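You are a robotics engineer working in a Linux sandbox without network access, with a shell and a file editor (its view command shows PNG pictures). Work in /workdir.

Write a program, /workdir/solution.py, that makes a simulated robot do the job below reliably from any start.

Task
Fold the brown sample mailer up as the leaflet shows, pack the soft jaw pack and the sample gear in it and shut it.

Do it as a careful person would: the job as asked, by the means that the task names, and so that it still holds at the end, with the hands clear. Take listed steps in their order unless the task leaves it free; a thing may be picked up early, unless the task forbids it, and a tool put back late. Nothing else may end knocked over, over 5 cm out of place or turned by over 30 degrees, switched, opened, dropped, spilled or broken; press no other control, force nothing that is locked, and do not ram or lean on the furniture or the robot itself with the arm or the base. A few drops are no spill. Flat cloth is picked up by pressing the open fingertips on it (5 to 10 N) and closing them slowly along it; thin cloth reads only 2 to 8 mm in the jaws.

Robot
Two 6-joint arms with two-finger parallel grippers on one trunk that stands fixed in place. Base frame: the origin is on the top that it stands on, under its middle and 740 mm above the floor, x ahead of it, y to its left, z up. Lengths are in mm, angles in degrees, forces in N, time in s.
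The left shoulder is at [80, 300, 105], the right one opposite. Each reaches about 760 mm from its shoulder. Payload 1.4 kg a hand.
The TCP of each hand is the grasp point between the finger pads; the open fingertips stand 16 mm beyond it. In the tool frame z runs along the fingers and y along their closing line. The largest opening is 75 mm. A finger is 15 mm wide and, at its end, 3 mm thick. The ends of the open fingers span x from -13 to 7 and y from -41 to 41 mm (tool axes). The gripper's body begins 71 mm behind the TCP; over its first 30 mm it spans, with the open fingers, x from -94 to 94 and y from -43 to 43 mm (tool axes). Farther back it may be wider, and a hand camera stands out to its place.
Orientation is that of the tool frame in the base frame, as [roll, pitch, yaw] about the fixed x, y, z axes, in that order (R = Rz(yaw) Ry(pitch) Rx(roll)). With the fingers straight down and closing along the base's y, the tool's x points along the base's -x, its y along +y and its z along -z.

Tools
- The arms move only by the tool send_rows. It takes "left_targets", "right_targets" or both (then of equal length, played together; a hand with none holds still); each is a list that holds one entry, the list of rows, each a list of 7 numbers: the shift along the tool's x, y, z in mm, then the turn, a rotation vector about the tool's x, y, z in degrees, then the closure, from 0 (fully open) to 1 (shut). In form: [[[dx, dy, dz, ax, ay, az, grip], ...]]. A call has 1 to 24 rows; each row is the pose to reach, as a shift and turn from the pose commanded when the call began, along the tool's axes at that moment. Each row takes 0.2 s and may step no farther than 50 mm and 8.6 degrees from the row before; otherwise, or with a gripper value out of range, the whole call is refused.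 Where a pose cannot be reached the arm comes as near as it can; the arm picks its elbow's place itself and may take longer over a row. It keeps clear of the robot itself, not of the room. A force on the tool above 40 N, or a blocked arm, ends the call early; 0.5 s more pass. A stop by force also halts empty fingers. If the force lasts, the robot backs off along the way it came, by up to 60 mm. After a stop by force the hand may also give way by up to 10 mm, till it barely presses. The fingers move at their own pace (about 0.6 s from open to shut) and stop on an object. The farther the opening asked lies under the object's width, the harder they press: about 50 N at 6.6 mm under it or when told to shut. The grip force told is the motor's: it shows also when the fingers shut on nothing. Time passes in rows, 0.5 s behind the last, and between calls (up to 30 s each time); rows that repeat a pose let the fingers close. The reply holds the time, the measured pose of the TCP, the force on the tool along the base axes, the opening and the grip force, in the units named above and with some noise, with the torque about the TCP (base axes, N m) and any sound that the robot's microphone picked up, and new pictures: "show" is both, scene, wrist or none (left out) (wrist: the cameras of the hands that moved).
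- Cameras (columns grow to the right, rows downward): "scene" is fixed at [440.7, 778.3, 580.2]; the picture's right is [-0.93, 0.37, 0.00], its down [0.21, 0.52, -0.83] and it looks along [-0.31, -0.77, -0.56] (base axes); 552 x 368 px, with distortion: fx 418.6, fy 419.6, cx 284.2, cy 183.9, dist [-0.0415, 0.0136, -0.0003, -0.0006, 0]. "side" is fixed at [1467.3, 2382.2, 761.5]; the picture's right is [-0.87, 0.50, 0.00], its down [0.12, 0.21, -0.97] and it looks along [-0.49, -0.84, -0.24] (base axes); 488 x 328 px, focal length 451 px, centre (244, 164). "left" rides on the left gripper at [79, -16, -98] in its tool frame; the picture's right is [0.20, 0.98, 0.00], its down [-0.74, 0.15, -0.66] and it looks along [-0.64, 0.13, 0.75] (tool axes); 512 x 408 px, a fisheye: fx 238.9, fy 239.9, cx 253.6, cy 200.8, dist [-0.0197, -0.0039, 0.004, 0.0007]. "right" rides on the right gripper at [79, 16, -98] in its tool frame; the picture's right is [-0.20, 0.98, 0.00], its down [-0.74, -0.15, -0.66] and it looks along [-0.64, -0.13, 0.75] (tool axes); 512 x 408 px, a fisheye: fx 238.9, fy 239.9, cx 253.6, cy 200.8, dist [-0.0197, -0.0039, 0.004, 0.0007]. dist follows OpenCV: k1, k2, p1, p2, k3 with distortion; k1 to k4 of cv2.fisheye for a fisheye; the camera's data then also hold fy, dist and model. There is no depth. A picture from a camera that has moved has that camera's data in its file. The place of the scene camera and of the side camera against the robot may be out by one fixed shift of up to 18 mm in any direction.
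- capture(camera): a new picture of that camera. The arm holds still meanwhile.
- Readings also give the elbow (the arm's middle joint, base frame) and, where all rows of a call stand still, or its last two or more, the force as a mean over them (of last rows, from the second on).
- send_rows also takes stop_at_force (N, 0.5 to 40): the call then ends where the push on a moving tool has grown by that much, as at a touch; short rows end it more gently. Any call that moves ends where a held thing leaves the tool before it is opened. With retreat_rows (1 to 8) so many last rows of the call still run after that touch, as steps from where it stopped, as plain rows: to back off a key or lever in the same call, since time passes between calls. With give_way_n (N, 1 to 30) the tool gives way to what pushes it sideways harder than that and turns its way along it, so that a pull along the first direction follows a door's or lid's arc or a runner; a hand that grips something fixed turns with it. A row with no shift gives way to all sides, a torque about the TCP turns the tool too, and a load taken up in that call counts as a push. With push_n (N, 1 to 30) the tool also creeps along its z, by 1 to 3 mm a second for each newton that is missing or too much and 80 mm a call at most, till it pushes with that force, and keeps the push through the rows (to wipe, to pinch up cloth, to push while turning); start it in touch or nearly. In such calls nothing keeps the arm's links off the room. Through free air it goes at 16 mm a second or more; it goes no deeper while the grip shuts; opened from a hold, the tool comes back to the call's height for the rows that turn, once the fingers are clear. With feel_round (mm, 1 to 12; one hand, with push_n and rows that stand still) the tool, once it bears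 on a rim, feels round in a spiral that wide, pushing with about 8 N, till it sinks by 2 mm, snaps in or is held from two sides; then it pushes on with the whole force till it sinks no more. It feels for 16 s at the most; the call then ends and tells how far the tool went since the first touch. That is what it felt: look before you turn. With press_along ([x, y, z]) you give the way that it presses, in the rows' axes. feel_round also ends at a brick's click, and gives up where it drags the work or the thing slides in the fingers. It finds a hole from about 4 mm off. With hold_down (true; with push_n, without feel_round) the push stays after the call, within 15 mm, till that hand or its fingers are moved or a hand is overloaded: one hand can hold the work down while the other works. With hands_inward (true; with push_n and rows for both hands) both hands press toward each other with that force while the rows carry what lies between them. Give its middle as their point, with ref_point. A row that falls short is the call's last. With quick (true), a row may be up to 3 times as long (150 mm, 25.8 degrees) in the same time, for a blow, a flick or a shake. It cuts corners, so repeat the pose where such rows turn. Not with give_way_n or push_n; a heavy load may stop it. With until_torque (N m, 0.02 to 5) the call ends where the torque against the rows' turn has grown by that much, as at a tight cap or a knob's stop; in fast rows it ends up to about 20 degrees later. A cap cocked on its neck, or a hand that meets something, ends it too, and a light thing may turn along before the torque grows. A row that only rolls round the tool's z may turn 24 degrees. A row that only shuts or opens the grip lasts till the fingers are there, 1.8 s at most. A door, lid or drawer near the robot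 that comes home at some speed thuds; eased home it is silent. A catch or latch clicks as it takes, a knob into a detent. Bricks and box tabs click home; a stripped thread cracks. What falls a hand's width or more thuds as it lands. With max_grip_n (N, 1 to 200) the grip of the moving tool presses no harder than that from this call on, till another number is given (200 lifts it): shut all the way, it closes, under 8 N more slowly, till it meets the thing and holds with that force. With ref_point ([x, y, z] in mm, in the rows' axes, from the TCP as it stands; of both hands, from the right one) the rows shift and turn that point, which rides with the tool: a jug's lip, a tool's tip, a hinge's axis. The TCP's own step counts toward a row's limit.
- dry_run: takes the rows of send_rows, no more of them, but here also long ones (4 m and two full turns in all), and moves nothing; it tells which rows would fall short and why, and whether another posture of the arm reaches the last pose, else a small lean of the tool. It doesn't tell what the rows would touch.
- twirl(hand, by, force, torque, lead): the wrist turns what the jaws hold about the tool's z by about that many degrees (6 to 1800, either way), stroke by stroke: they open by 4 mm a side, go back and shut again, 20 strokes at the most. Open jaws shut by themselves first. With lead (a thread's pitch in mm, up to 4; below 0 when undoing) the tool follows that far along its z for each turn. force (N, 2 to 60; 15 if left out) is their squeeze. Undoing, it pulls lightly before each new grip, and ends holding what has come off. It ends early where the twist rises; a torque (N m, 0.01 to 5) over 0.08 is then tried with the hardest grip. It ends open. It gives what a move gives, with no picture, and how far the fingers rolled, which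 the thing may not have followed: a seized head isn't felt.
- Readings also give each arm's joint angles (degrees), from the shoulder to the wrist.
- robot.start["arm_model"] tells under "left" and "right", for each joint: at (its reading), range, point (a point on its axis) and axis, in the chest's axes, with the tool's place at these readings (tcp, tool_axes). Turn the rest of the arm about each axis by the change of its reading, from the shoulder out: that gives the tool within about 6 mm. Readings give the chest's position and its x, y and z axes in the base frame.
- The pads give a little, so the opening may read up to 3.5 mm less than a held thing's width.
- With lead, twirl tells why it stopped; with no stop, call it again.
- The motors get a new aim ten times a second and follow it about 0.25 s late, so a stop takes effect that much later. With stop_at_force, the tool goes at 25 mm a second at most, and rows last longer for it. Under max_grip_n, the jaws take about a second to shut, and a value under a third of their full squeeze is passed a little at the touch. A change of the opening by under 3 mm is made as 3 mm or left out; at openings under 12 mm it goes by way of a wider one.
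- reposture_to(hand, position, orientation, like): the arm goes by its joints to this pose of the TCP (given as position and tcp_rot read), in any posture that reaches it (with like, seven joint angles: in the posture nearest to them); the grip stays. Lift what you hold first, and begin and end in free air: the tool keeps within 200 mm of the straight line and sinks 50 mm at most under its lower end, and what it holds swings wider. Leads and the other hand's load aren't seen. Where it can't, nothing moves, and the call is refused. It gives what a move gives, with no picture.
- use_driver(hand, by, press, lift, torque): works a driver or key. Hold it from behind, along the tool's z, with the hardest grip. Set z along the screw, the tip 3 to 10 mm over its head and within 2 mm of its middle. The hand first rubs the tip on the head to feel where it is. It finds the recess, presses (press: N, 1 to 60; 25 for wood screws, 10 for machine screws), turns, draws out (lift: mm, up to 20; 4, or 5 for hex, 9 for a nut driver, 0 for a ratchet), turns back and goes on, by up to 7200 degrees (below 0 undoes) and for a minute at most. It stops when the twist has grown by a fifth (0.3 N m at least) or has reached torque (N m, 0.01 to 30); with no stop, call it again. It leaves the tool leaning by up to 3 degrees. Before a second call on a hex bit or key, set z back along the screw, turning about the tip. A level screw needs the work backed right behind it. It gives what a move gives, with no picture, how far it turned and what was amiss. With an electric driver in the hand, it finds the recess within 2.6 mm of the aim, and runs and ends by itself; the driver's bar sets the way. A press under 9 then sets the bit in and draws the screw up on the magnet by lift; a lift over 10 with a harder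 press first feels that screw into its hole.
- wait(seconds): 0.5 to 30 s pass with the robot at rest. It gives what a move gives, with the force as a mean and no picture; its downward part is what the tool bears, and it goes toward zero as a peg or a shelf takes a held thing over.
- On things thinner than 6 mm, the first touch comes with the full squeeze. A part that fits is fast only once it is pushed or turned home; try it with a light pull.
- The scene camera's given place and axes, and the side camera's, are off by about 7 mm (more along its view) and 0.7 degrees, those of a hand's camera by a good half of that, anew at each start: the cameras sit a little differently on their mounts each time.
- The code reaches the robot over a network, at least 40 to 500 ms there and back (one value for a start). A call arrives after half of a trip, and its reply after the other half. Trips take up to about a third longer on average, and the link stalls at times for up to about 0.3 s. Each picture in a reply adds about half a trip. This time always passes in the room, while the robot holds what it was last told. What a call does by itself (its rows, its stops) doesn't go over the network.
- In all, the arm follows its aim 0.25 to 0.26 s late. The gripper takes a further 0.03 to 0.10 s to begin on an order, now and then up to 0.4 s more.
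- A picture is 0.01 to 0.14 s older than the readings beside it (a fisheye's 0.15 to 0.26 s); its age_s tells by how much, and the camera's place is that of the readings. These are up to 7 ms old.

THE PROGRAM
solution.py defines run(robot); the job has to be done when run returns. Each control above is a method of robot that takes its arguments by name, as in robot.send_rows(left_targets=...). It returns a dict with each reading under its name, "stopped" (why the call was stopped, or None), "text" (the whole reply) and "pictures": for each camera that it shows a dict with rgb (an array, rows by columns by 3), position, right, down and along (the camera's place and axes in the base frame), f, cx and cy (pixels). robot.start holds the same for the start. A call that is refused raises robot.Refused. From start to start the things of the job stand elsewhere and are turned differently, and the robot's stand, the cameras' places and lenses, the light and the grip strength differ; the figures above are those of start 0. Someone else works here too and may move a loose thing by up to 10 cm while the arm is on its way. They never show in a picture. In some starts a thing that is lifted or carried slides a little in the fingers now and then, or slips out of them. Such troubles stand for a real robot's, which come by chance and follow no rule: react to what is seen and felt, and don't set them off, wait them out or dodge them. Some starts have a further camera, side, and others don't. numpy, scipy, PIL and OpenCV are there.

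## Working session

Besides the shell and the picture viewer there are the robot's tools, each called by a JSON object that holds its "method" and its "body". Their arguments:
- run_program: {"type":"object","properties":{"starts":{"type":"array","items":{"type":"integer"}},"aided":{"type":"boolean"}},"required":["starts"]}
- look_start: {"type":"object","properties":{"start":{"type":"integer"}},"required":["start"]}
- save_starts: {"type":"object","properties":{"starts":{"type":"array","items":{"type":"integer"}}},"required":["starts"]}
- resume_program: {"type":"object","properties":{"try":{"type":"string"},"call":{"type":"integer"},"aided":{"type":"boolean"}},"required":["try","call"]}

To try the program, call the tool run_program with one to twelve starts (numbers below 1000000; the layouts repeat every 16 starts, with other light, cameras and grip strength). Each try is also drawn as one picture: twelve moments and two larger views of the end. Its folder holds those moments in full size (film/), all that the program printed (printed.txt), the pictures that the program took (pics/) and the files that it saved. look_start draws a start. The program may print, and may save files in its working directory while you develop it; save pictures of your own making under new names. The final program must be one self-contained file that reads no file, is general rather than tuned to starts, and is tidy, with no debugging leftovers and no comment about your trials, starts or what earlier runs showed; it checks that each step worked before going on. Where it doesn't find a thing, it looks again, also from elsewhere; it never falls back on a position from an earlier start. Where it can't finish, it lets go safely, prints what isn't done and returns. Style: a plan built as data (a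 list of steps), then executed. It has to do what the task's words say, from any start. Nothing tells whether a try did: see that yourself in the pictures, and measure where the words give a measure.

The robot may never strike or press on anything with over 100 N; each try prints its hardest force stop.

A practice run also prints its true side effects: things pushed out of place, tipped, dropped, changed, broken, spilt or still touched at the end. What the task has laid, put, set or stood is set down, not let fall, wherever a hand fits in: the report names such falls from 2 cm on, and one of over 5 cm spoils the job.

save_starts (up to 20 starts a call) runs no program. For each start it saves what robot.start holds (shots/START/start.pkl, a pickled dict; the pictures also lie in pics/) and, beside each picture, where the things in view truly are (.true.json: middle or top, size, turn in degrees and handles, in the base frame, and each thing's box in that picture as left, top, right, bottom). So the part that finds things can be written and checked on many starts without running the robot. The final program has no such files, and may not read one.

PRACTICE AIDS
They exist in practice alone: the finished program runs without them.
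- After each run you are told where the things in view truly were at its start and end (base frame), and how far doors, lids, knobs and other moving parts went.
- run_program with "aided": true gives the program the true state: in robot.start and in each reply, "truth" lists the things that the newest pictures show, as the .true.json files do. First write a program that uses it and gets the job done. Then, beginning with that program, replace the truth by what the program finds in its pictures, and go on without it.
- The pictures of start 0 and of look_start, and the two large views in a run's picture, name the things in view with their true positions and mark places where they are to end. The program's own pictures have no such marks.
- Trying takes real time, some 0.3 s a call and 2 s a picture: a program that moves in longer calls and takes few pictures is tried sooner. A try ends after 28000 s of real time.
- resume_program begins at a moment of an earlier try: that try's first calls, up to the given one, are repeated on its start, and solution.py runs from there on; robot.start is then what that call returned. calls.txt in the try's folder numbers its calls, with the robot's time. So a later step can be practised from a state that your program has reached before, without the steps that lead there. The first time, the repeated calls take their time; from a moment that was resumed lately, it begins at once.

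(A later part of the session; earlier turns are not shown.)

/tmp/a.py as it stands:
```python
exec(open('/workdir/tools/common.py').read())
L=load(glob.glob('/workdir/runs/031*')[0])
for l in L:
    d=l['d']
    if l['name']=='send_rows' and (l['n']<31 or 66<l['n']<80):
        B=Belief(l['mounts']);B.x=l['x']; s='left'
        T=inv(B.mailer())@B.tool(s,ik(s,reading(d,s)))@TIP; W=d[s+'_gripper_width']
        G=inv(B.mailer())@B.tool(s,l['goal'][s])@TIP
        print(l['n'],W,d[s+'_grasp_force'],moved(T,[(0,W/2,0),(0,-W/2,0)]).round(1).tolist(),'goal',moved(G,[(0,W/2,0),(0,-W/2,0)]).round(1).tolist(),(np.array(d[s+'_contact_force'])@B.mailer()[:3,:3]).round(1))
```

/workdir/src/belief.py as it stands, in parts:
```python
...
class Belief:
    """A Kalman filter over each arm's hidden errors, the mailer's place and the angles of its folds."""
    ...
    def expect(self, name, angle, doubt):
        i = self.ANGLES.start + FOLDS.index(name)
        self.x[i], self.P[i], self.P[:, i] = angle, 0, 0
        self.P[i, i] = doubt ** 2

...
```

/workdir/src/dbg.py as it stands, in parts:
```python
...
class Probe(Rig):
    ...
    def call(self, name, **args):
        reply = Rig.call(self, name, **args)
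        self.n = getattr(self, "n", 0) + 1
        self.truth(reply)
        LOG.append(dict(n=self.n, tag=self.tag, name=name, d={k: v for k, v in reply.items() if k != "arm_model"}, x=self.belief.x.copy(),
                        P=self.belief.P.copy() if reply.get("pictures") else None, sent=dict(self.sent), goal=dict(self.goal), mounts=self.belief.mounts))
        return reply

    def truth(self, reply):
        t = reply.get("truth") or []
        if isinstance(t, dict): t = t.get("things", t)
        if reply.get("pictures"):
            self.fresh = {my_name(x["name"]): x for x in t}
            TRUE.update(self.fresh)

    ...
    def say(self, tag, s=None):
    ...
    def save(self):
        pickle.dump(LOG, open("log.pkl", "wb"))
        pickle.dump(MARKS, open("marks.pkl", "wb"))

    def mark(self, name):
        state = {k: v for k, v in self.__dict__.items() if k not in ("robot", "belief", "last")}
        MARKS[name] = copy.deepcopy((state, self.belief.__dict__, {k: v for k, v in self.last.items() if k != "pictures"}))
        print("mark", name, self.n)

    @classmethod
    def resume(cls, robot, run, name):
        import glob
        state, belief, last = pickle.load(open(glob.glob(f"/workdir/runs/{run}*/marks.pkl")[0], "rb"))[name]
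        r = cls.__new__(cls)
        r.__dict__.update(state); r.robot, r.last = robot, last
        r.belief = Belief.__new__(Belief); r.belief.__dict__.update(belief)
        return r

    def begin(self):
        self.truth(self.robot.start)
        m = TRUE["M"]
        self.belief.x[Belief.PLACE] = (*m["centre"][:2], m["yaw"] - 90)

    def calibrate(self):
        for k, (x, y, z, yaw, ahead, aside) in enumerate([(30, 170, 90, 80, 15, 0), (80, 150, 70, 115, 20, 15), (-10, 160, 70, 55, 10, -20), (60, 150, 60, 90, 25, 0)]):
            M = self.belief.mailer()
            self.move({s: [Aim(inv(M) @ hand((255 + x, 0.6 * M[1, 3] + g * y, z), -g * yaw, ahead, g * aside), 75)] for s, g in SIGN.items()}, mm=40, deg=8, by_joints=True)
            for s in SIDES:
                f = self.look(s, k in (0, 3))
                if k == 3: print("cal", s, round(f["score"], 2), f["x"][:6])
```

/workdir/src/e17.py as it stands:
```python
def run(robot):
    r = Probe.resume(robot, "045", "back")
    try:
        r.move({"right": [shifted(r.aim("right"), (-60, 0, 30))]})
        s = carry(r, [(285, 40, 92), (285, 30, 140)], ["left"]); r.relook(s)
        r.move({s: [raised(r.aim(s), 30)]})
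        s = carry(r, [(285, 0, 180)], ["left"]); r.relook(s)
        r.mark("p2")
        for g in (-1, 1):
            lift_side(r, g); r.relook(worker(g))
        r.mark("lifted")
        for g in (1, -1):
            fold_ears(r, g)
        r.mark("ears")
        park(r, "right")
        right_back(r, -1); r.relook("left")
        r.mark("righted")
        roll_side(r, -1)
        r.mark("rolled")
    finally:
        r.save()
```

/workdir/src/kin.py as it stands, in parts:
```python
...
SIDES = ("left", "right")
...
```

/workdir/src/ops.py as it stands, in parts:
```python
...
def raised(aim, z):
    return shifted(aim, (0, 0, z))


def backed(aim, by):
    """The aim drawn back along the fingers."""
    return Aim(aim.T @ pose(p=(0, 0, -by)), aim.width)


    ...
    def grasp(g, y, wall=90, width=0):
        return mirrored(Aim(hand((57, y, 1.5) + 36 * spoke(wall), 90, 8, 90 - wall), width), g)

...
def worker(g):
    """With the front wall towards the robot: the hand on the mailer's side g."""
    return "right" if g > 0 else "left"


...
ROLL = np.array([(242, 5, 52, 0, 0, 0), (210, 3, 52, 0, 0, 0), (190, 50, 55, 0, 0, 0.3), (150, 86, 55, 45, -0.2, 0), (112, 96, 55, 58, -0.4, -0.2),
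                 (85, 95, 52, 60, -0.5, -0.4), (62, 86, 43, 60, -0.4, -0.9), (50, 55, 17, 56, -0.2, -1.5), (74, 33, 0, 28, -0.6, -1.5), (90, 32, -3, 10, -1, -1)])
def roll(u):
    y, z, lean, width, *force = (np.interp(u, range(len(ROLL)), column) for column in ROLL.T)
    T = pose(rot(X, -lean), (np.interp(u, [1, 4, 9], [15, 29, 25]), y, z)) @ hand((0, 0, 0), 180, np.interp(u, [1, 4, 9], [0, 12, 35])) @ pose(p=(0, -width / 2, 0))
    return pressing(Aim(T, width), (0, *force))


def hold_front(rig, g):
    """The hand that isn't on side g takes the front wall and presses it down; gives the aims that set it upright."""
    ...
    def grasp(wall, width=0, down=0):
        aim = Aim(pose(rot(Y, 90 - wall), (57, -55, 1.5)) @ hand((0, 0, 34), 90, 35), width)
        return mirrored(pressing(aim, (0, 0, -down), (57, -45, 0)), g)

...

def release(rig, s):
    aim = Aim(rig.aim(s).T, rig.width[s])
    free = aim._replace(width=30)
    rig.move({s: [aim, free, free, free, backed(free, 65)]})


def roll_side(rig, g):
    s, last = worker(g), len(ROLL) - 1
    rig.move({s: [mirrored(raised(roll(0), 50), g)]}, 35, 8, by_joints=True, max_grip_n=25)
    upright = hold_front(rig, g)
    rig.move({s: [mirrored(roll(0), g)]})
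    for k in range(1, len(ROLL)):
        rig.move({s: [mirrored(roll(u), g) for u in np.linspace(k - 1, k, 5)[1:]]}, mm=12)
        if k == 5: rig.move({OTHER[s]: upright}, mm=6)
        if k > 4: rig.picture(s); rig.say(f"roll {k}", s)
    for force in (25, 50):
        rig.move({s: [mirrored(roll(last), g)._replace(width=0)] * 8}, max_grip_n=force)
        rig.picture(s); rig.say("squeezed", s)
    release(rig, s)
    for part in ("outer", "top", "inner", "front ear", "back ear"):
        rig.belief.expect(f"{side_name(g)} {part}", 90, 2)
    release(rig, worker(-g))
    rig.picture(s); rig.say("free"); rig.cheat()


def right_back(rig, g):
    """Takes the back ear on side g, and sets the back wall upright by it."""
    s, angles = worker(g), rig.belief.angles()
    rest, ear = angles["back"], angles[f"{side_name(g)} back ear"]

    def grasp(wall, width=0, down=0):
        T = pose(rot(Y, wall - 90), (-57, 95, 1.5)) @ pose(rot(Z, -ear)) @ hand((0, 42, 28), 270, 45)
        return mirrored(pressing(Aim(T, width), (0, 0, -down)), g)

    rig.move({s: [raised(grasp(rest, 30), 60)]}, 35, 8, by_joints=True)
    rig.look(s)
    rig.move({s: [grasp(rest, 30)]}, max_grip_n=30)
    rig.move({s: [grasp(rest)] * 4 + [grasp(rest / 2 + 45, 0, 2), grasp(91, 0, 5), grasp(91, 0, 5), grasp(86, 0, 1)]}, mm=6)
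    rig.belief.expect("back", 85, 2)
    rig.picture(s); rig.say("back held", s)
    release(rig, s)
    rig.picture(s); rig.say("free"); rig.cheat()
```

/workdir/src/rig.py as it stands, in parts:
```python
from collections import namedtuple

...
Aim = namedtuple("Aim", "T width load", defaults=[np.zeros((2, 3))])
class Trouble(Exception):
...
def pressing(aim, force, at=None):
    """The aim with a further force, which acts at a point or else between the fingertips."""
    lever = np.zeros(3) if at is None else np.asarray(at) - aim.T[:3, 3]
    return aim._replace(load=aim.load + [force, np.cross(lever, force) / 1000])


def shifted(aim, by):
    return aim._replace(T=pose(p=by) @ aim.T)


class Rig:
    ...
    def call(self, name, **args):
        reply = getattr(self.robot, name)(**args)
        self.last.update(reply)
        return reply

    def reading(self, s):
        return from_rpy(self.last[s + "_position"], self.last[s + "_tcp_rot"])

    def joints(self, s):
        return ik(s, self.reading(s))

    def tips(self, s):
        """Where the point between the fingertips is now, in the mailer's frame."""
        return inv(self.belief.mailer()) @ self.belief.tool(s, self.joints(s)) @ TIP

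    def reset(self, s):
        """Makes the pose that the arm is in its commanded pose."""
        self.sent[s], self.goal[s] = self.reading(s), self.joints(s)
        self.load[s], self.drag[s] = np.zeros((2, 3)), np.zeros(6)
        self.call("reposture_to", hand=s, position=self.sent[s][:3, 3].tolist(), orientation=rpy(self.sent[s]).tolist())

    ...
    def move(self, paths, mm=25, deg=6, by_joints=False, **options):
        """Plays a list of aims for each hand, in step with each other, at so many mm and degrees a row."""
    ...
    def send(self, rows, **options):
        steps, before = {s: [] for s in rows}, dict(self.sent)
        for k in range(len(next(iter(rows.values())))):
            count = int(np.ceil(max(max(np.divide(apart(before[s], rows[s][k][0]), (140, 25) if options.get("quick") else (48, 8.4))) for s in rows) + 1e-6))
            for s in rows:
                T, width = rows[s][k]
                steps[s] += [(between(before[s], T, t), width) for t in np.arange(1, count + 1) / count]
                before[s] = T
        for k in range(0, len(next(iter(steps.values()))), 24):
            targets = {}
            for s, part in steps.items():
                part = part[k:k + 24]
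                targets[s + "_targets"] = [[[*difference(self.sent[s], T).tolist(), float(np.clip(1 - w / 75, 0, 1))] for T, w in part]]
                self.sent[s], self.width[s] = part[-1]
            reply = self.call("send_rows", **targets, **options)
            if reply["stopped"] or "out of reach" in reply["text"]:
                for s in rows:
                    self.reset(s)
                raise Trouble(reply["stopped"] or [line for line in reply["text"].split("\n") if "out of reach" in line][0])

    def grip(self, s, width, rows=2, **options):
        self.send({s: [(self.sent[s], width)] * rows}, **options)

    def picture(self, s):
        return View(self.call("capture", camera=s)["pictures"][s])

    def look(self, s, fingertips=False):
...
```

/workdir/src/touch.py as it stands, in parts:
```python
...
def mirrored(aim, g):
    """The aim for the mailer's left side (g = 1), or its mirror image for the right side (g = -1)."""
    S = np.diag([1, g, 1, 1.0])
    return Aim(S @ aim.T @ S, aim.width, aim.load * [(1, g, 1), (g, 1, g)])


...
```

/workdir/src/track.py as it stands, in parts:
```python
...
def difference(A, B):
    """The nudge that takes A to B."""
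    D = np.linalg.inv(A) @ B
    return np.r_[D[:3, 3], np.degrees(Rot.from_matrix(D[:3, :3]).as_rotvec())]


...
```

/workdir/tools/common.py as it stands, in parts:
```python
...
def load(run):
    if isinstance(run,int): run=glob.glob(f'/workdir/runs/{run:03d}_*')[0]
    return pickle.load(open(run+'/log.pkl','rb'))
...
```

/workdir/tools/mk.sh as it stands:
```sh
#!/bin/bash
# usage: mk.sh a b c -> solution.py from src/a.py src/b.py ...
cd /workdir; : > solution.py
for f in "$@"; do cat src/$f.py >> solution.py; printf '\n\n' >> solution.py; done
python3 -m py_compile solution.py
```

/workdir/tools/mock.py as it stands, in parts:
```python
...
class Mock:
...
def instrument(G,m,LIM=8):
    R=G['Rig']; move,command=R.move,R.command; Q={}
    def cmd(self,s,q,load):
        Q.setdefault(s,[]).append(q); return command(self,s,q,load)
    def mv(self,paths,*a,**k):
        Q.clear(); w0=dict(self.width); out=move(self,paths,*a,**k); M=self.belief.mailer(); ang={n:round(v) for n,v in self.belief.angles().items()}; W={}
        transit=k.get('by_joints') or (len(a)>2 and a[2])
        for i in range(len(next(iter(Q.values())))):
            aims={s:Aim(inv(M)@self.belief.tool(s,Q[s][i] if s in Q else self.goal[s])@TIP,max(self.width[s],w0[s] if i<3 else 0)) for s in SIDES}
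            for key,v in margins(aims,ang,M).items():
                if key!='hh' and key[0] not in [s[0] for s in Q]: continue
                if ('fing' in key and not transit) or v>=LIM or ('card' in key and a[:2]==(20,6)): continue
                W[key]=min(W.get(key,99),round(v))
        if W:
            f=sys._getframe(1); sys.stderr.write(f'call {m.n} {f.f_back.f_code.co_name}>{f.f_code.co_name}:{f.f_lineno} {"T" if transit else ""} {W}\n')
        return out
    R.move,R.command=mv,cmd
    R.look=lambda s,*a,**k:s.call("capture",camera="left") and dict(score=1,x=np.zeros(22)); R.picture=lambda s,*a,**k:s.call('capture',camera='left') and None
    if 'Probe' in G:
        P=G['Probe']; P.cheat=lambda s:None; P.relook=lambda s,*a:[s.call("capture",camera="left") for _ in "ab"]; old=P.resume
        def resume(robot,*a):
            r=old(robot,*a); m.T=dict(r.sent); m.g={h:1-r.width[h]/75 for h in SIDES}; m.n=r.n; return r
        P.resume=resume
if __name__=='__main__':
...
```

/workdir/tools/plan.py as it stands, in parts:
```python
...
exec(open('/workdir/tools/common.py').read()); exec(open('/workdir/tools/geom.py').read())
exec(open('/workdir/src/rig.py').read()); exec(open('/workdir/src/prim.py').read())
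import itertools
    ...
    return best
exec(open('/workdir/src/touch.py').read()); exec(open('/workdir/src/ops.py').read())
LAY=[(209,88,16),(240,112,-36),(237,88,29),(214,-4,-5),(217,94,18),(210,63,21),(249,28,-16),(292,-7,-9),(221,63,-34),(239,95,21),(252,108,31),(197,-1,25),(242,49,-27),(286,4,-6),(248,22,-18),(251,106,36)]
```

{"method": "resume_program", "body": {"try": "045_start4", "call": 81, "aided": true}}

```text
start 4: the program crashed; ended at 451 s after 115 calls; force stops 0; side effects: sample box front is still touched; sample box left side is still touched; sample box left inner is still touched; picture: runs/046_start4/film.png
truly, at the start (base frame, mm): brown sample mailer middle [217.0, 94.0, 2.0], turned 108.0 degrees; soft jaw pack middle [228.0, 372.0, 10.0], turned 27.0 degrees; brown sample mailer inside top [213.0, 93.0, 3.0], turned 108.0 degrees; sample gear middle [283.0, -300.0, 9.0], turned 20.0 degrees; thumb nut middle [315.0, -388.0, 7.0], turned 90.0 degrees; brown sample mailer right front ear middle [260.0, 235.0, 2.0], turned to -0.0 degrees (shut 90.0, open 0.0); thumb nut middle [250.0, -388.0, 7.0], turned 90.0 degrees; brown sample mailer front wall middle [299.0, 122.0, 2.0], turned to 0.0 degrees (shut 90.0, open 0.0); saddle clamp middle [255.0, -468.0, 8.0], turned 97.0 degrees; brown sample mailer right outer wall middle [176.0, 216.0, 2.0], turned to 0.0 degrees (shut 90.0, open 0.0); brown sample mailer right wall top middle [166.0, 248.0, 2.0], turned to -0.0 degrees (shut 90.0, open 0.0); ribbed hand grip middle [165.0, -379.0, 24.0], turned 90.0 degrees; brown sample mailer left inner wall middle [279.0, -92.0, 2.0], turned to 0.0 degrees (shut 90.0, open 0.0); brown sample mailer right inner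 wall middle [155.0, 280.0, 2.0], turned to 0.0 degrees (shut 90.0, open 0.0); knob holder middle [165.0, -378.0, 4.0], turned 90.0 degrees; brown sample mailer left wall top middle [269.0, -60.0, 2.0], turned to 0.0 degrees (shut 90.0, open 0.0)
truly, at the end (base frame, mm): brown sample mailer middle [284.0, 1.0, 2.0], turned -87.0 degrees; soft jaw pack middle [228.0, 372.0, 10.0], turned 27.0 degrees; brown sample mailer inside top [288.0, 1.0, 3.0], turned -87.0 degrees; sample gear middle [283.0, -300.0, 9.0], turned 20.0 degrees; brown sample mailer left front ear middle [249.0, 94.0, 31.0], turned to 89.6 degrees (shut 90.0, open 0.0); brown sample mailer left inner wall middle [280.0, 93.0, 36.0], turned to 111.9 degrees (shut 90.0, open 0.0); brown sample mailer left outer wall middle [279.0, 99.0, 33.0], turned to 90.1 degrees (shut 90.0, open 0.0); brown sample mailer left wall top middle [280.0, 96.0, 65.0], turned to 68.1 degrees (shut 90.0, open 0.0); brown sample mailer right front ear middle [258.0, -98.0, 30.0], turned to 83.0 degrees (shut 90.0, open 0.0); brown sample mailer left back ear middle [315.0, 98.0, 34.0], turned to 89.6 degrees (shut 90.0, open 0.0); brown sample mailer front wall middle [228.0, -2.0, 32.0], turned to 91.4 degrees (shut 90.0, open 0.0); brown sample mailer right outer wall middle [290.0, -128.0, 2.0], turned to 0.1 degrees (shut 90.0, open 0.0); brown sample mailer right back ear middle [324.0, -97.0, 34.0], turned to 78.6 degrees (shut 90.0, open 0.0); brown sample mailer right wall top middle [292.0, -162.0, 2.0], turned to -0.9 degrees (shut 90.0, open 0.0); brown sample mailer back wall middle [344.0, 4.0, 32.0], turned to 83.2 degrees (shut 90.0, open 0.0); brown sample mailer left lid wing middle [372.0, 114.0,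 110.0], turned to -1.0 degrees (shut 90.0, open 0.0)
truly, parts that move: brown sample mailer right front ear turns from 90 (shut) to 0 (open) degrees: -0 at the start, -0.1 to 143.2 on the way, 83 at the end; brown sample mailer front wall turns from 90 (shut) to 0 (open) degrees: 0 at the start, 0 to 91.5 on the way, 91.4 at the end; brown sample mailer right outer wall turns from 90 (shut) to 0 (open) degrees: 0 at the start, -0.2 to 0.3 on the way, 0.1 at the end; brown sample mailer right wall top turns from 90 (shut) to 0 (open) degrees: -0 at the start, -1.5 to 1.5 on the way, -0.9 at the end; brown sample mailer left inner wall turns from 90 (shut) to 0 (open) degrees: 0 at the start, 0 to 111.9 on the way, 111.9 at the end; brown sample mailer right inner wall turns from 90 (shut) to 0 (open) degrees: 0 at the start, 0 to 31.2 on the way, 11.2 at the end; brown sample mailer left wall top turns from 90 (shut) to 0 (open) degrees: 0 at the start, -1.4 to 71.1 on the way, 68.1 at the end; brown sample mailer tuck flap turns from 90 (shut) to 0 (open) degrees: 13.7 at the start, 13.1 to 17.9 on the way, 13.2 at the end
left [-1, 35]
86 gripped: l(57,-35,38) e(-0,0,0) w2.7/15 F(1,1,0) 
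90 expected [285.  30. 140.] seen [283.6  35.5 139.4] score 0.47: M(281, 36, 140, 0) front=78 back=87
left [1, 35]
96 gripped: l(57,35,38) e(-0,0,0) w2.7/22 F(0,0,0) 
100 expected [285.   0. 180.] seen [283.6   0.3 180.2] score 0.55: M(280, 1, 180, 0) back=85
mark p2 100
110 pinch 52.6/6.6 51.4/10.0: M(280, -1, 180, 0) ri=11
112 expected [284.5   0.4 180.2] seen [283.9  -0.5 180.2] score 0.79: 
122 pinch 52.4/8.9 52.2/9.0: M(281, 4, 180, 0) lt=-2 li=11 lbe=-39
124 expected [284.2  -1.1 180.3] seen [283.6   1.7 179.9] score 0.80: 
mark lifted 124
135 free: M(284, 5, 181, 0) back=87 lbe=79
142 free: M(284, 4, 181, 0) front=68 lfe=83
155 free: M(285, 5, 181, 0) back=81 rbe=83
162 free: rfe=84
mark ears 164
170 back held: l(-17,-101,30) e(1,-1,-2) w2.2/28 F(1,0,1) M(286, 2, 182, 0) back=85 rbe=81
172 free: M(287, 2, 182, 0)
174 expected [286.5   2.6 180.2] seen [289.3  -0.1 182.2] score 0.47: 
mark righted 174
180 front held: r(62,61,30) e(1,6,-6) w2.5/34 F(1,-2,10) M(283, 1, 183, 0) front=82
188 roll 5: l(29,-104,72) e(1,-1,0) w60.9/0 F(-0,-0,0) front=92 back=83 ro=90 rt=6 ri=21 rfe=90 rbe=90
190 roll 6: l(27,-86,67) e(0,-2,1) w60.8/0 F(-1,-3,1) rt=30 ri=32
192 roll 7: l(25,-74,49) e(-1,3,2) w54.8/0 F(-1,-1,1) rt=66 ri=38
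194 roll 8: l(24,-84,35) e(-2,4,2) w28.5/1 F(0,-2,2) rt=71 ri=82
Traceback (most recent call last):
  File "solution.py", line 1057, in run
    roll_side(r, -1)
    ~~~~~~~~~^^^^^^^
  File "solution.py", line 1008, in roll_side
    rig.move({s: [mirrored(roll(u), g) for u in np.linspace(k - 1, k, 5)[1:]]}, mm=12)
    ~~~~~~~~^^^^^^^^^^^^^^^^^^^^^^^^^^^^^^^^^^^^^^^^^^^^^^^^^^^^^^^^^^^^^^^^^^^^^^^^^^
  File "solution.py", line 552, in move
    return self.send(rows, **options)
           ~~~~~~~~~^^^^^^^^^^^^^^^^^
  File "solution.py", line 581, in send
    raise Trouble(reply["stopped"] or [line for line in reply["text"].split("\n") if "out of reach" in line][0])
<run_path>.Trouble: stopped in row 4 (left hand): the held thing left the tool; the commanded pose is now the measured one
```

```bash
cd /workdir && tail -3 runs/046_start4/calls.txt; python3 - <<'E'
exec(open('/workdir/tools/common.py').read())
L=load('/workdir/runs/046_start4')
for l in L[-2:]: print(l['n'],l['name'],l['d']['text'][:900]); print()
E
python3 - <<'E'
s=open('/workdir/src/rig.py').read()
a=s.index("        for k in range(0, len(next(iter(steps.values()))), 24):"); b=s.index("    def grip(")
s=s[:a]+'''        for k in range(0, len(next(iter(steps.values()))), 24):
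            targets = {}
            for s, part in steps.items():
                part = part[k:k + 24]
                targets[s + "_targets"] = [[[*difference(self.sent[s], T).tolist(), float(np.clip(1 - w / 75, 0, 1))] for T, w in part]]
                self.sent[s], self.width[s] = part[-1]
            reply = self.call("send_rows", **targets, **options)
            slipped = re.match(r"stopped in row (\\d+).*left the tool", reply["stopped"] or "")
            if slipped:
                self.sent.update({s: self.reading(s) for s in rows})
                return self.send({s: part[k + int(slipped[1]) - 1:] for s, part in steps.items()}, **options)
            if reply["stopped"] or "out of reach" in reply["text"]:
                for s in rows:
                    self.reset(s)
                raise Trouble(reply["stopped"] or [line for line in reply["text"].split("\\n") if "out of reach" in line][0])

'''+s[b:]
s=s.replace("from collections import namedtuple","import re\nfrom collections import namedtuple")
open('/workdir/src/rig.py','w').write(s)
E
```

```text
194 447.1 s capture
195 449.7 s send_rows
196 450.9 s reposture_to
195 send_rows time: 449.7
left_position: [255.1, 98.3, 47.2]
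left_tcp_rot: [175.2, 33.7, 179.7]
left_contact_force: [0.2, 0.5, 0.3]
left_torque: [-0.17, 0.05, -0.04]
left_gripper_width: 9.4
left_grasp_force: 7.3
left_joint angles: [57.0, -4.3, 0.0, 128.4, 40.2, 120.6, 53.9]
left_elbow: [60.0, 300.0, 368.0]
right_position: [234.8, -72.0, 44.7]
right_tcp_rot: [175.8, 33.1, -89.7]
right_contact_force: [-1.0, -1.1, -1.2]
right_torque: [0.19, 0.02, 0.0]
right_gripper_width: 2.4
right_grasp_force: 33.8
right_joint angles: [42.9, -5.6, 0.0, 130.4, 34.4, 63.3, -43.7]
right_elbow: [55.9, -304.2, 368.0]
left joints allow a turn about the tool's z of: [180.0, -60.0]
chest position: [0.0, -0.0, 105.0]
chest axes: [[1.0, 0.0, 0.0], [0.0, 1.0, 0.0], [0.0, 0.0, 1.0]]
stopped in row 4 (left hand): the held thing left the tool; the commanded pose is now the measured one

196 reposture_to time: 450.9
left_position: [255.2, 98.4, 47.1]
left_tcp_rot: [175.3, 33.7, 179.9]
left_contact_force: [-0.3, -0.1, -0.3]
left_torque: [-0.13, 0.0, 0.01]
left_gripper_width: 9.4
left_grasp_force: 7.5
left_joint angles: [57.0, -4.3, 0.0, 128.4, 40.2, 120.5, 54.0]
left_elbow: [60.0, 300.0, 368.0]
right_position: [234.8, -72.2, 44.6]
right_tcp_rot: [175.9, 33.1, -89.7]
right_contact_force: [-0.6, -0.7, 0.2]
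right_torque: [0.17, 0.04, 0.02]
right_gripper_width: 2.4
right_grasp_force: 33.4
right_joint angles: [42.9, -5.6, 0.0, 130.4, 34.5, 63.3, -43.7]
right_elbow: [55.9, -304.2, 368.0]
chest position: [0.0, -0.0, 105.0]
chest axes: [[1.0, 0.0, 0.0], [0.0, 1.0, 0.0], [0.0, 0.0, 1.0]]
```

```bash
cd /workdir; python3 - <<'E'
s=open('/workdir/src/rig.py').read()
s=s.replace('''                self.sent.update({s: self.reading(s) for s in rows})
                return self.send({s: part[k + int(slipped[1]) - 1:] for s, part in steps.items()}, **options)
''','''                left = {s: part[k + int(slipped[1]) - 1:] for s, part in steps.items()}
                left = {s: left.get(s) or [(self.sent[s], self.width[s])] * len(next(iter(left.values()))) for s in SIDES}
                self.sent = {s: self.reading(s) for s in SIDES}
                return self.send(left)
''').replace('''                for s in rows:
                    self.reset(s)
                raise''','''                for s in SIDES:
                    self.reset(s)
                raise''')
open('/workdir/src/rig.py','w').write(s)
s=open('/workdir/src/dbg.py').read()
s=s.replace('''    def begin(self):''','''    @classmethod
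    def resume_at(cls, robot, run, n):
        import glob
        L = [l for l in pickle.load(open(glob.glob(f"/workdir/runs/{run}*/log.pkl")[0], "rb")) if l["n"] <= n]
        r = cls.__new__(cls); r.robot, r.last, r.n = robot, {}, n
        for l in L: r.last.update(l["d"])
        l = L[-1]; r.belief = Belief(l["mounts"]); r.belief.x = l["x"]; r.belief.P = [l["P"] for l in L if l["P"] is not None][-1]
        r.sent, r.goal = l["sent"], l["goal"]
        r.width = l.get("width") or {s: 0 for s in SIDES}
        r.load = l.get("load") or {s: np.zeros((2, 3)) for s in SIDES}; r.drag = l.get("drag") or {s: np.zeros(6) for s in SIDES}
        return r

    def begin(self):''').replace("goal=dict(self.goal), mounts","goal=dict(self.goal), width=dict(self.width), load=dict(self.load), drag=dict(self.drag), mounts")
open('/workdir/src/dbg.py','w').write(s)
open('/workdir/src/e17.py','w').write('''def run(robot):
    r = Probe.resume_at(robot, "046", 196)
    try:
        r.sent["right"] = r.reading("right"); r.goal["right"] = r.joints("right")
        for n, a in {"right outer": 90, "right top": 70, "right inner": 110, "front": 90, "right front ear": 90, "right back ear": 90}.items(): r.belief.expect(n, a, 2)
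        r.grip("left", 0, 4, max_grip_n=6)
        r.picture("left"); r.say("light", "left")
        release(r, "right")
        r.picture("right"); r.say("released", "left")
        right_back(r, 1)
        for f in (20, 50):
            r.grip("left", 0, 6, max_grip_n=f); r.say("grip"); r.picture("left"); r.say("squeezed", "left")
        release(r, "left")
        r.picture("left"); r.say("free", "left")
    finally:
        r.save()
''')
s=open('/workdir/src/dbg.py').read()
s=s.replace('''        self.truth(reply)
''','''        self.truth(reply)
        for l in reply["text"].split("\\n"):
            if any(w in l for w in ("sound", "click", "thud", "stopped", "microphone", "heard")): print(self.n, "!", l[:110])
''',1).replace(', *snd)',')')
open('/workdir/src/dbg.py','w').write(s)
s=open('/workdir/tools/mock.py').read()
s=s.replace("        P.resume=resume","        P.resume=resume; old2=P.resume_at\n        def resume_at(robot,*a):\n            r=old2(robot,*a); m.T=dict(r.sent); m.g={h:1-r.width[h]/75 for h in SIDES}; m.n=r.n; return r\n        P.resume_at=resume_at")
open('/workdir/tools/mock.py','w').write(s)
E
tools/mk.sh kin cam model track belief rig touch dbg ops e17; OMP_NUM_THREADS=1 python3 tools/mock.py 4
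```

```text
mock done 213 calls 17 s
```

{"method": "resume_program", "body": {"try": "046_start4", "call": 196, "aided": true}}

```text
start 4: the program ran to its end; ended at 480 s after 17 calls; force stops 0; side effects: sample box right front ear is still touched; sample box left side is still touched; sample box left inner is still touched; picture: runs/047_start4/film.png
truly, at the start (base frame, mm): brown sample mailer middle [217.0, 94.0, 2.0], turned 108.0 degrees; soft jaw pack middle [228.0, 372.0, 10.0], turned 27.0 degrees; brown sample mailer inside top [213.0, 93.0, 3.0], turned 108.0 degrees; sample gear middle [283.0, -300.0, 9.0], turned 20.0 degrees; thumb nut middle [315.0, -388.0, 7.0], turned 90.0 degrees; brown sample mailer right front ear middle [260.0, 235.0, 2.0], turned to -0.0 degrees (shut 90.0, open 0.0); thumb nut middle [250.0, -388.0, 7.0], turned 90.0 degrees; brown sample mailer front wall middle [299.0, 122.0, 2.0], turned to 0.0 degrees (shut 90.0, open 0.0); saddle clamp middle [255.0, -468.0, 8.0], turned 97.0 degrees; brown sample mailer right outer wall middle [176.0, 216.0, 2.0], turned to 0.0 degrees (shut 90.0, open 0.0); brown sample mailer right wall top middle [166.0, 248.0, 2.0], turned to -0.0 degrees (shut 90.0, open 0.0); ribbed hand grip middle [165.0, -379.0, 24.0], turned 90.0 degrees; brown sample mailer left inner wall middle [279.0, -92.0, 2.0], turned to 0.0 degrees (shut 90.0, open 0.0); brown sample mailer right inner wall middle [155.0, 280.0, 2.0], turned to 0.0 degrees (shut 90.0, open 0.0); knob holder middle [165.0, -378.0, 4.0], turned 90.0 degrees; brown sample mailer left wall top middle [269.0, -60.0, 2.0], turned to 0.0 degrees (shut 90.0, open 0.0)
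truly, at the end (base frame, mm): brown sample mailer middle [242.0, 11.0, 38.0], turned -81.0 degrees; soft jaw pack middle [228.0, 372.0, 10.0], turned 27.0 degrees; brown sample mailer inside top [246.0, 12.0, 38.0], turned -81.0 degrees; sample gear middle [283.0, -300.0, 9.0], turned 20.0 degrees; brown sample mailer left front ear middle [204.0, 95.0, 91.0], turned to 89.1 degrees (shut 90.0, open 0.0); brown sample mailer left inner wall middle [242.0, 85.0, 86.0], turned to 96.8 degrees (shut 90.0, open 0.0); brown sample mailer left outer wall middle [236.0, 106.0, 79.0], turned to 88.0 degrees (shut 90.0, open 0.0); brown sample mailer left wall top middle [247.0, 102.0, 110.0], turned to 51.8 degrees (shut 90.0, open 0.0); brown sample mailer right front ear middle [233.0, -97.0, 66.0], turned to 77.0 degrees (shut 90.0, open 0.0); brown sample mailer left back ear middle [271.0, 108.0, 70.0], turned to 89.1 degrees (shut 90.0, open 0.0); brown sample mailer right outer wall middle [261.0, -116.0, 22.0], turned to 1.3 degrees (shut 90.0, open 0.0); brown sample mailer right back ear middle [301.0, -83.0, 45.0], turned to 78.6 degrees (shut 90.0, open 0.0); brown sample mailer right wall top middle [267.0, -149.0, 18.0], turned to -0.9 degrees (shut 90.0, open 0.0); brown sample mailer front wall middle [194.0, -2.0, 84.0], turned to 81.5 degrees (shut 90.0, open 0.0); brown sample mailer right inner wall middle [274.0, -181.0, 19.0], turned to 11.2 degrees (shut 90.0, open 0.0); brown sample mailer right lid wing middle [381.0, -87.0, 97.0], turned to -0.6 degrees (shut 90.0, open 0.0)
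truly, parts that move: brown sample mailer right front ear turns from 90 (shut) to 0 (open) degrees: -0 at the start, -0.1 to 143.2 on the way, 77 at the end; brown sample mailer front wall turns from 90 (shut) to 0 (open) degrees: 0 at the start, 0 to 91.5 on the way, 81.5 at the end; brown sample mailer right outer wall turns from 90 (shut) to 0 (open) degrees: 0 at the start, -0.2 to 1.3 on the way, 1.3 at the end; brown sample mailer right wall top turns from 90 (shut) to 0 (open) degrees: -0 at the start, -1.5 to 1.5 on the way, -0.9 at the end; brown sample mailer left inner wall turns from 90 (shut) to 0 (open) degrees: 0 at the start, 0 to 116.8 on the way, 96.8 at the end; brown sample mailer right inner wall turns from 90 (shut) to 0 (open) degrees: 0 at the start, 0 to 31.2 on the way, 11.2 at the end; brown sample mailer left wall top turns from 90 (shut) to 0 (open) degrees: 0 at the start, -1.4 to 71.1 on the way, 51.8 at the end; brown sample mailer left front ear turns from 90 (shut) to 0 (open) degrees: -0.1 at the start, -0.1 to 145.5 on the way, 89.1 at the end
198 light: l(22,-95,34) e(-0,-0,-0) w9.4/7 F(-0,0,-0) M(284, 1, 183, 0) front=91 back=83 lfe=83 lbe=79 ro=90 rt=68 ri=112 rfe=90 rbe=90
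200 released: l(22,-95,34) e(-0,-0,-0) w9.4/7 F(1,-1,-0) 
205 back held: r(-21,103,31) e(-3,-0,-2) w2.4/29 F(1,1,1) M(285, 0, 184, 1) front=88 li=11 lfe=77 lbe=80 rt=65 ri=115
207 free: front=87 lbe=79
208 grip: 
209 squeezed: l(21,-92,35) e(-1,3,2) w8.5/33 F(2,-1,1) M(287, -1, 184, 1) rt=63 ri=117
210 grip: 
211 squeezed: l(21,-91,35) e(-1,3,2) w8.5/33 F(0,-0,1) 
213 free: l(61,-90,88) e(1,1,2) w29.7/1 F(-0,-1,-0) M(242, 11, 189, 19) front=82 ro=88 rt=52 ri=97
```

```bash
cd /workdir && python3 - <<'E'
s=open('src/ops.py').read()
s=s.replace('''def release(rig, s):
    aim = Aim(rig.aim(s).T, rig.width[s])
    free = aim._replace(width=30)
    rig.move({s: [aim, free, free, free, backed(free, 65)]})
''','''def release(rig, s, width=30):
    aim = Aim(rig.aim(s).T, rig.width[s])
    free = aim._replace(width=width)
    rig.move({s: [aim, free, free, free, backed(free, 65)]})
''')
s=s.replace('''def roll_side(rig, g):
    s, last = worker(g), len(ROLL) - 1
    rig.move({s: [mirrored(raised(roll(0), 50), g)]}, 35, 8, by_joints=True, max_grip_n=25)
    upright = hold_front(rig, g)
''','''def roll_side(rig, g, upright):
    s, last = worker(g), len(ROLL) - 1
    rig.move({s: [shifted(rig.aim(s), (30, 50 * g, 20)), mirrored(raised(roll(0), 50), g)]}, 35, 8, by_joints=True, max_grip_n=15)
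''')
s=s.replace('''    for force in (25, 50):
        rig.move({s: [mirrored(roll(last), g)._replace(width=0)] * 8}, max_grip_n=force)
        rig.picture(s); rig.say("squeezed", s)
    release(rig, s)
''','''    for force in (15, 30, 50):
        rig.move({s: [mirrored(roll(last), g)._replace(width=0)] * 6}, max_grip_n=force)
        rig.picture(s); rig.say("squeezed", s)
    release(rig, s, 60)
''')
s=s.replace("grasp(91, 0, 5), grasp(91, 0, 5), grasp(86, 0, 1)]}, mm=6)","grasp(92, 0, 6), grasp(92, 0, 6), grasp(93, 0, 1)]}, mm=6)").replace('''rig.belief.expect("back", 85, 2)''','''rig.belief.expect("back", 89, 2)''')
open('src/ops.py','w').write(s)
open('src/e17.py','w').write('''def run(robot):
    r = Probe.resume(robot, "046", "ears")
    try:
        upright = hold_front(r, -1)
        right_back(r, -1)
        r.mark("righted")
        roll_side(r, -1, upright)
        r.mark("rolled")
    finally:
        r.save()
''')
E
tools/mk.sh kin cam model track belief rig touch dbg ops e17; OMP_NUM_THREADS=1 python3 tools/mock.py 4
```

```text
mock done 202 calls 44 s
```

{"method": "resume_program", "body": {"try": "046_start4", "call": 164, "aided": true}}

```text
start 4: the program ran to its end; ended at 460 s after 38 calls; force stops 0; side effects: none; picture: runs/048_start4/film.png
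truly, at the start (base frame, mm): brown sample mailer middle [217.0, 94.0, 2.0], turned 108.0 degrees; soft jaw pack middle [228.0, 372.0, 10.0], turned 27.0 degrees; brown sample mailer inside top [213.0, 93.0, 3.0], turned 108.0 degrees; sample gear middle [283.0, -300.0, 9.0], turned 20.0 degrees; thumb nut middle [315.0, -388.0, 7.0], turned 90.0 degrees; brown sample mailer right front ear middle [260.0, 235.0, 2.0], turned to -0.0 degrees (shut 90.0, open 0.0); thumb nut middle [250.0, -388.0, 7.0], turned 90.0 degrees; brown sample mailer front wall middle [299.0, 122.0, 2.0], turned to 0.0 degrees (shut 90.0, open 0.0); saddle clamp middle [255.0, -468.0, 8.0], turned 97.0 degrees; brown sample mailer right outer wall middle [176.0, 216.0, 2.0], turned to 0.0 degrees (shut 90.0, open 0.0); brown sample mailer right wall top middle [166.0, 248.0, 2.0], turned to -0.0 degrees (shut 90.0, open 0.0); ribbed hand grip middle [165.0, -379.0, 24.0], turned 90.0 degrees; brown sample mailer left inner wall middle [279.0, -92.0, 2.0], turned to 0.0 degrees (shut 90.0, open 0.0); brown sample mailer right inner wall middle [155.0, 280.0, 2.0], turned to 0.0 degrees (shut 90.0, open 0.0); knob holder middle [165.0, -378.0, 4.0], turned 90.0 degrees; brown sample mailer left wall top middle [269.0, -60.0, 2.0], turned to 0.0 degrees (shut 90.0, open 0.0)
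truly, at the end (base frame, mm): brown sample mailer middle [282.0, 3.0, 2.0], turned -89.0 degrees; soft jaw pack middle [228.0, 372.0, 10.0], turned 27.0 degrees; brown sample mailer inside top [286.0, 3.0, 3.0], turned -89.0 degrees; sample gear middle [283.0, -300.0, 9.0], turned 20.0 degrees; brown sample mailer right front ear middle [246.0, -96.0, 35.0], turned to 82.9 degrees (shut 90.0, open 0.0); brown sample mailer left front ear middle [242.0, 100.0, 35.0], turned to 84.5 degrees (shut 90.0, open 0.0); brown sample mailer left inner wall middle [280.0, 109.0, 64.0], turned to 62.1 degrees (shut 90.0, open 0.0); brown sample mailer left wall top middle [279.0, 138.0, 53.0], turned to 51.7 degrees (shut 90.0, open 0.0); brown sample mailer left outer wall middle [280.0, 120.0, 26.0], turned to 51.6 degrees (shut 90.0, open 0.0); brown sample mailer right back ear middle [318.0, -96.0, 33.0], turned to 78.5 degrees (shut 90.0, open 0.0); brown sample mailer front wall middle [219.0, 2.0, 31.0], turned to 78.8 degrees (shut 90.0, open 0.0); brown sample mailer right outer wall middle [284.0, -126.0, 2.0], turned to 0.3 degrees (shut 90.0, open 0.0); brown sample mailer left back ear middle [315.0, 102.0, 33.0], turned to 82.8 degrees (shut 90.0, open 0.0); brown sample mailer right wall top middle [285.0, -160.0, 2.0], turned to -0.9 degrees (shut 90.0, open 0.0); brown sample mailer right lid wing middle [374.0, -105.0, 110.0], turned to -0.6 degrees (shut 90.0, open 0.0); brown sample mailer right inner wall middle [285.0, -192.0, 7.0], turned to 11.2 degrees (shut 90.0, open 0.0)
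truly, parts that move: brown sample mailer right front ear turns from 90 (shut) to 0 (open) degrees: -0 at the start, -0.1 to 143.2 on the way, 82.9 at the end; brown sample mailer front wall turns from 90 (shut) to 0 (open) degrees: 0 at the start, 0 to 90.8 on the way, 78.8 at the end; brown sample mailer right outer wall turns from 90 (shut) to 0 (open) degrees: 0 at the start, -0.2 to 0.4 on the way, 0.3 at the end; brown sample mailer right wall top turns from 90 (shut) to 0 (open) degrees: -0 at the start, -1.5 to 1.5 on the way, -0.9 at the end; brown sample mailer left inner wall turns from 90 (shut) to 0 (open) degrees: 0 at the start, 0 to 111.7 on the way, 62.1 at the end; brown sample mailer right inner wall turns from 90 (shut) to 0 (open) degrees: 0 at the start, 0 to 31.2 on the way, 11.2 at the end; brown sample mailer left wall top turns from 90 (shut) to 0 (open) degrees: 0 at the start, -1.4 to 90.3 on the way, 51.7 at the end; brown sample mailer left front ear turns from 90 (shut) to 0 (open) degrees: -0.1 at the start, -0.1 to 145.5 on the way, 84.5 at the end
169 front held: r(62,60,32) e(1,5,-4) w2.5/34 F(1,1,11) M(281, 5, 181, 0) front=81
174 back held: l(-18,-100,33) e(-4,-0,6) w2.4/29 F(-2,-1,3) M(281, 5, 181, 2) front=83 back=85
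176 free: M(281, 5, 181, 0) front=81
mark righted 176
185 roll 5: l(28,-104,72) e(0,-1,0) w60.8/0 F(0,-2,1) front=91 back=83 ro=90 rt=7 ri=22 rfe=90 rbe=90
187 roll 6: l(26,-85,68) e(-1,-1,2) w60.8/0 F(1,-3,0) rt=29 ri=32
189 roll 7: l(26,-75,48) e(-1,1,1) w57.8/0 F(1,-1,0) rt=72
191 roll 8: l(24,-81,36) e(-1,7,3) w37.6/1 F(1,-3,2) rt=90 ri=56
193 roll 9: l(24,-90,34) e(-1,5,2) w19.6/12 F(-1,-2,2) ri=71
195 squeezed: l(24,-90,34) e(-1,5,2) w19.5/12 F(-1,-2,2) 
197 squeezed: l(24,-91,34) e(-1,4,2) w17.2/26 F(1,-4,0) M(281, 4, 181, 0) rt=83 ri=82
199 squeezed: l(24,-94,35) e(-1,1,3) w8.7/41 F(-0,-3,2) M(281, 3, 181, 0) rt=68 ri=112
202 free: M(282, 3, 181, 0) front=79 ro=52 rt=52 ri=62 rfe=84 rbe=83
mark rolled 202
```

```bash
cd /workdir && cat /tmp/b.py; python3 /tmp/b.py "48" "back wall"; python3 /tmp/b.py "46 47" "back wall";  python3 tools/show.py 48 3 1.3 174 193 199
```

```text
exec(open('/workdir/tools/common.py').read())
for r in sys.argv[1].split(','):
  L=load(glob.glob(f'/workdir/runs/{int(r):03d}_start*')[0]); o=[]
  for l in L:
    t=l['d'].get('truth') or []
    if l['d'].get('pictures'):
        for x in t:
            if x['name'].endswith(sys.argv[2]): o.append(f"{l['n']}:{x['now']:.1f}")
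  print(r,*o)
48 166:81.2 169:81.0 171:81.0 174:84.6 176:83.5 185:83.1 187:83.1 189:83.1 191:83.9 193:84.5 195:84.5 197:84.5 199:84.5Traceback (most recent call last):
  File "/tmp/b.py", line 3, in <module>
    L=load(glob.glob(f'/workdir/runs/{int(r):03d}_start*')[0]); o=[]
                                      ~~~^^^
ValueError: invalid literal for int() with base 10: '46 47'
```

View /workdir/pics/m.png

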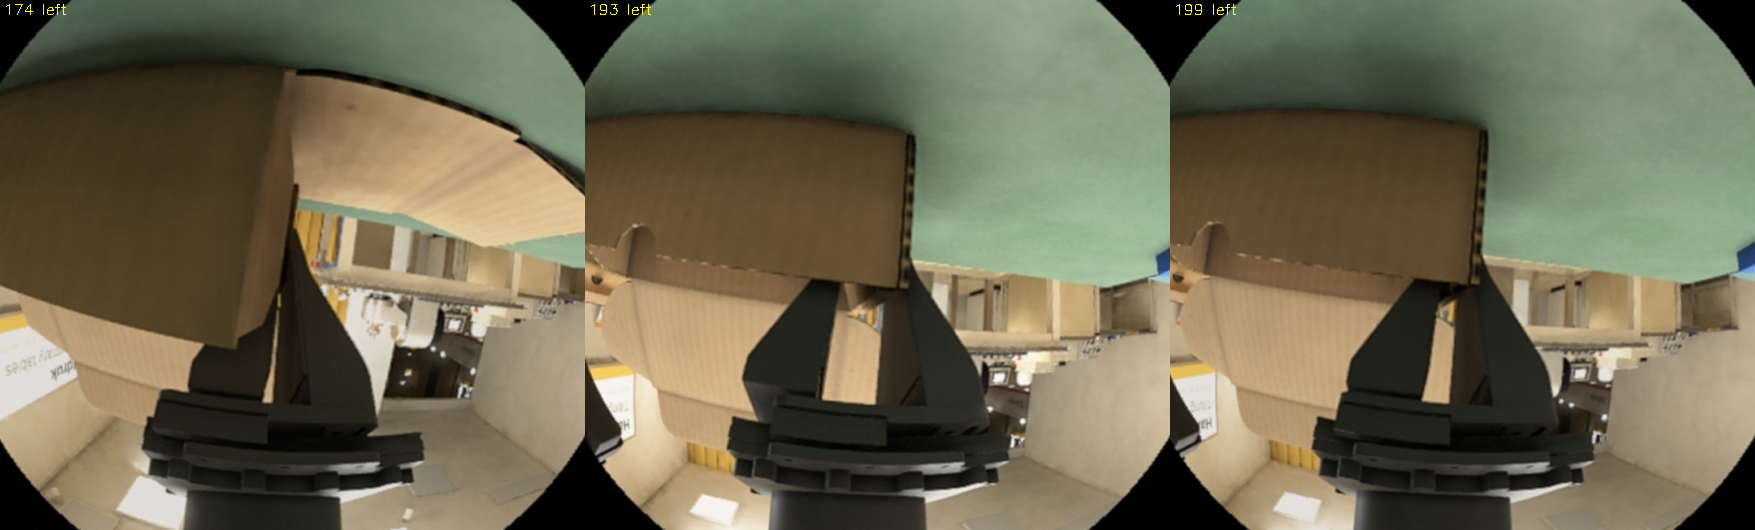

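```bash
cd /workdir; sed -i 's/hand((0, 42, 28), 270, 45)/hand((0, 30, 38), 270, 45)/' src/ops.py; cat > src/e17.py <<'E'
def run(robot):
    r = Probe.resume_at(robot, "048", 199)
    try:
        a = r.aim("left")
        r.grip("left", 0, 4, max_grip_n=8); r.say("light", "left")
        for f in (8, 16, 24):
            r.move({"left": [pressing(shifted(a, (-4, 0, -6)), (0, 0, -f))]})
            r.picture("left"); r.say("pushed", "left")
        r.move({"left": [Aim(r.tips("left"), 0)]})
        release(r, "left", 60)
        r.picture("left"); r.say("free", "left")
        release(r, "right")
        r.mark("rolled")
    finally:
        r.save()
E
tools/mk.sh kin cam model track belief rig touch dbg ops e17; OMP_NUM_THREADS=1 python3 tools/mock.py 4
```

```text
mock done 210 calls 10 scall 207 <module>>run:1068  {'l:plate/card': -8}
call 208 run>release:1020  {'l:plate/card': -8}
```

{"method": "resume_program", "body": {"try": "048_start4", "call": 199, "aided": true}}

```text
start 4: the program ran to its end; ended at 471 s after 11 calls; force stops 0; side effects: none; picture: runs/049_start4/film.png
truly, at the start (base frame, mm): brown sample mailer middle [217.0, 94.0, 2.0], turned 108.0 degrees; soft jaw pack middle [228.0, 372.0, 10.0], turned 27.0 degrees; brown sample mailer inside top [213.0, 93.0, 3.0], turned 108.0 degrees; sample gear middle [283.0, -300.0, 9.0], turned 20.0 degrees; thumb nut middle [315.0, -388.0, 7.0], turned 90.0 degrees; brown sample mailer right front ear middle [260.0, 235.0, 2.0], turned to -0.0 degrees (shut 90.0, open 0.0); thumb nut middle [250.0, -388.0, 7.0], turned 90.0 degrees; brown sample mailer front wall middle [299.0, 122.0, 2.0], turned to 0.0 degrees (shut 90.0, open 0.0); saddle clamp middle [255.0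, -468.0, 8.0], turned 97.0 degrees; brown sample mailer right outer wall middle [176.0, 216.0, 2.0], turned to 0.0 degrees (shut 90.0, open 0.0); brown sample mailer right wall top middle [166.0, 248.0, 2.0], turned to -0.0 degrees (shut 90.0, open 0.0); ribbed hand grip middle [165.0, -379.0, 24.0], turned 90.0 degrees; brown sample mailer left inner wall middle [279.0, -92.0, 2.0], turned to 0.0 degrees (shut 90.0, open 0.0); brown sample mailer right inner wall middle [155.0, 280.0, 2.0], turned to 0.0 degrees (shut 90.0, open 0.0); knob holder middle [165.0, -378.0, 4.0], turned 90.0 degrees; brown sample mailer left wall top middle [269.0, -60.0, 2.0], turned to 0.0 degrees (shut 90.0, open 0.0)
truly, at the end (base frame, mm): brown sample mailer middle [281.0, 5.0, 2.0], turned -89.0 degrees; soft jaw pack middle [228.0, 372.0, 10.0], turned 27.0 degrees; brown sample mailer inside top [285.0, 5.0, 3.0], turned -89.0 degrees; sample gear middle [283.0, -300.0, 9.0], turned 20.0 degrees; brown sample mailer left front ear middle [248.0, 99.0, 30.0], turned to 89.5 degrees (shut 90.0, open 0.0); brown sample mailer left wall top middle [279.0, 100.0, 63.0], turned to 79.9 degrees (shut 90.0, open 0.0); brown sample mailer right front ear middle [251.0, -94.0, 30.0], turned to 82.9 degrees (shut 90.0, open 0.0); brown sample mailer left inner wall middle [279.0, 96.0, 34.0], turned to 99.3 degrees (shut 90.0, open 0.0); brown sample mailer left outer wall middle [279.0, 103.0, 32.0], turned to 89.6 degrees (shut 90.0, open 0.0); brown sample mailer front wall middle [225.0, 4.0, 32.0], turned to 90.6 degrees (shut 90.0, open 0.0); brown sample mailer left back ear middle [311.0, 100.0, 32.0], turned to 89.5 degrees (shut 90.0, open 0.0); brown sample mailer right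 back ear middle [316.0, -95.0, 32.0], turned to 78.5 degrees (shut 90.0, open 0.0); brown sample mailer right outer wall middle [283.0, -124.0, 2.0], turned to 0.3 degrees (shut 90.0, open 0.0); brown sample mailer right wall top middle [284.0, -158.0, 2.0], turned to -0.9 degrees (shut 90.0, open 0.0); brown sample mailer right lid wing middle [367.0, -103.0, 112.0], turned to -0.6 degrees (shut 90.0, open 0.0); brown sample mailer right inner wall middle [285.0, -191.0, 7.0], turned to 11.2 degrees (shut 90.0, open 0.0)
truly, parts that move: brown sample mailer right front ear turns from 90 (shut) to 0 (open) degrees: -0 at the start, -0 to 83 on the way, 82.9 at the end; brown sample mailer front wall turns from 90 (shut) to 0 (open) degrees: 0 at the start, 0 to 90.8 on the way, 90.6 at the end; brown sample mailer right outer wall turns from 90 (shut) to 0 (open) degrees: 0 at the start, 0 to 0.4 on the way, 0.3 at the end; brown sample mailer right wall top turns from 90 (shut) to 0 (open) degrees: -0 at the start, -0.9 to -0 on the way, -0.9 at the end; brown sample mailer left inner wall turns from 90 (shut) to 0 (open) degrees: 0 at the start, 0 to 111.7 on the way, 99.3 at the end; brown sample mailer right inner wall turns from 90 (shut) to 0 (open) degrees: 0 at the start, 0 to 11.2 on the way, 11.2 at the end; brown sample mailer left wall top turns from 90 (shut) to 0 (open) degrees: 0 at the start, -1.3 to 90.3 on the way, 79.9 at the end; brown sample mailer left front ear turns from 90 (shut) to 0 (open) degrees: 84.5 at the start, 84.4 to 90.3 on the way, 89.5 at the end
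200 light: l(23,-94,35) e(-2,1,3) w9.2/9 F(-1,-3,1) 
201 ! heard: click, click
202 pushed: l(23,-95,25) e(2,0,-1) w9.8/4 F(-0,-1,8) M(281, 3, 181, 0) front=91 back=87 lfe=83 lbe=78 ro=90 rt=80 ri=100 rfe=90 rbe=90
204 pushed: l(23,-95,21) e(2,-0,-5) w9.8/4 F(-4,-2,16) 
206 pushed: l(25,-98,15) e(4,-3,-11) w9.8/4 F(-6,-2,20) 
209 free: l(59,-95,72) e(-1,-1,2) w60.3/0 F(-0,-1,-2) M(280, 4, 182, 0) li=11
mark rolled 210
```

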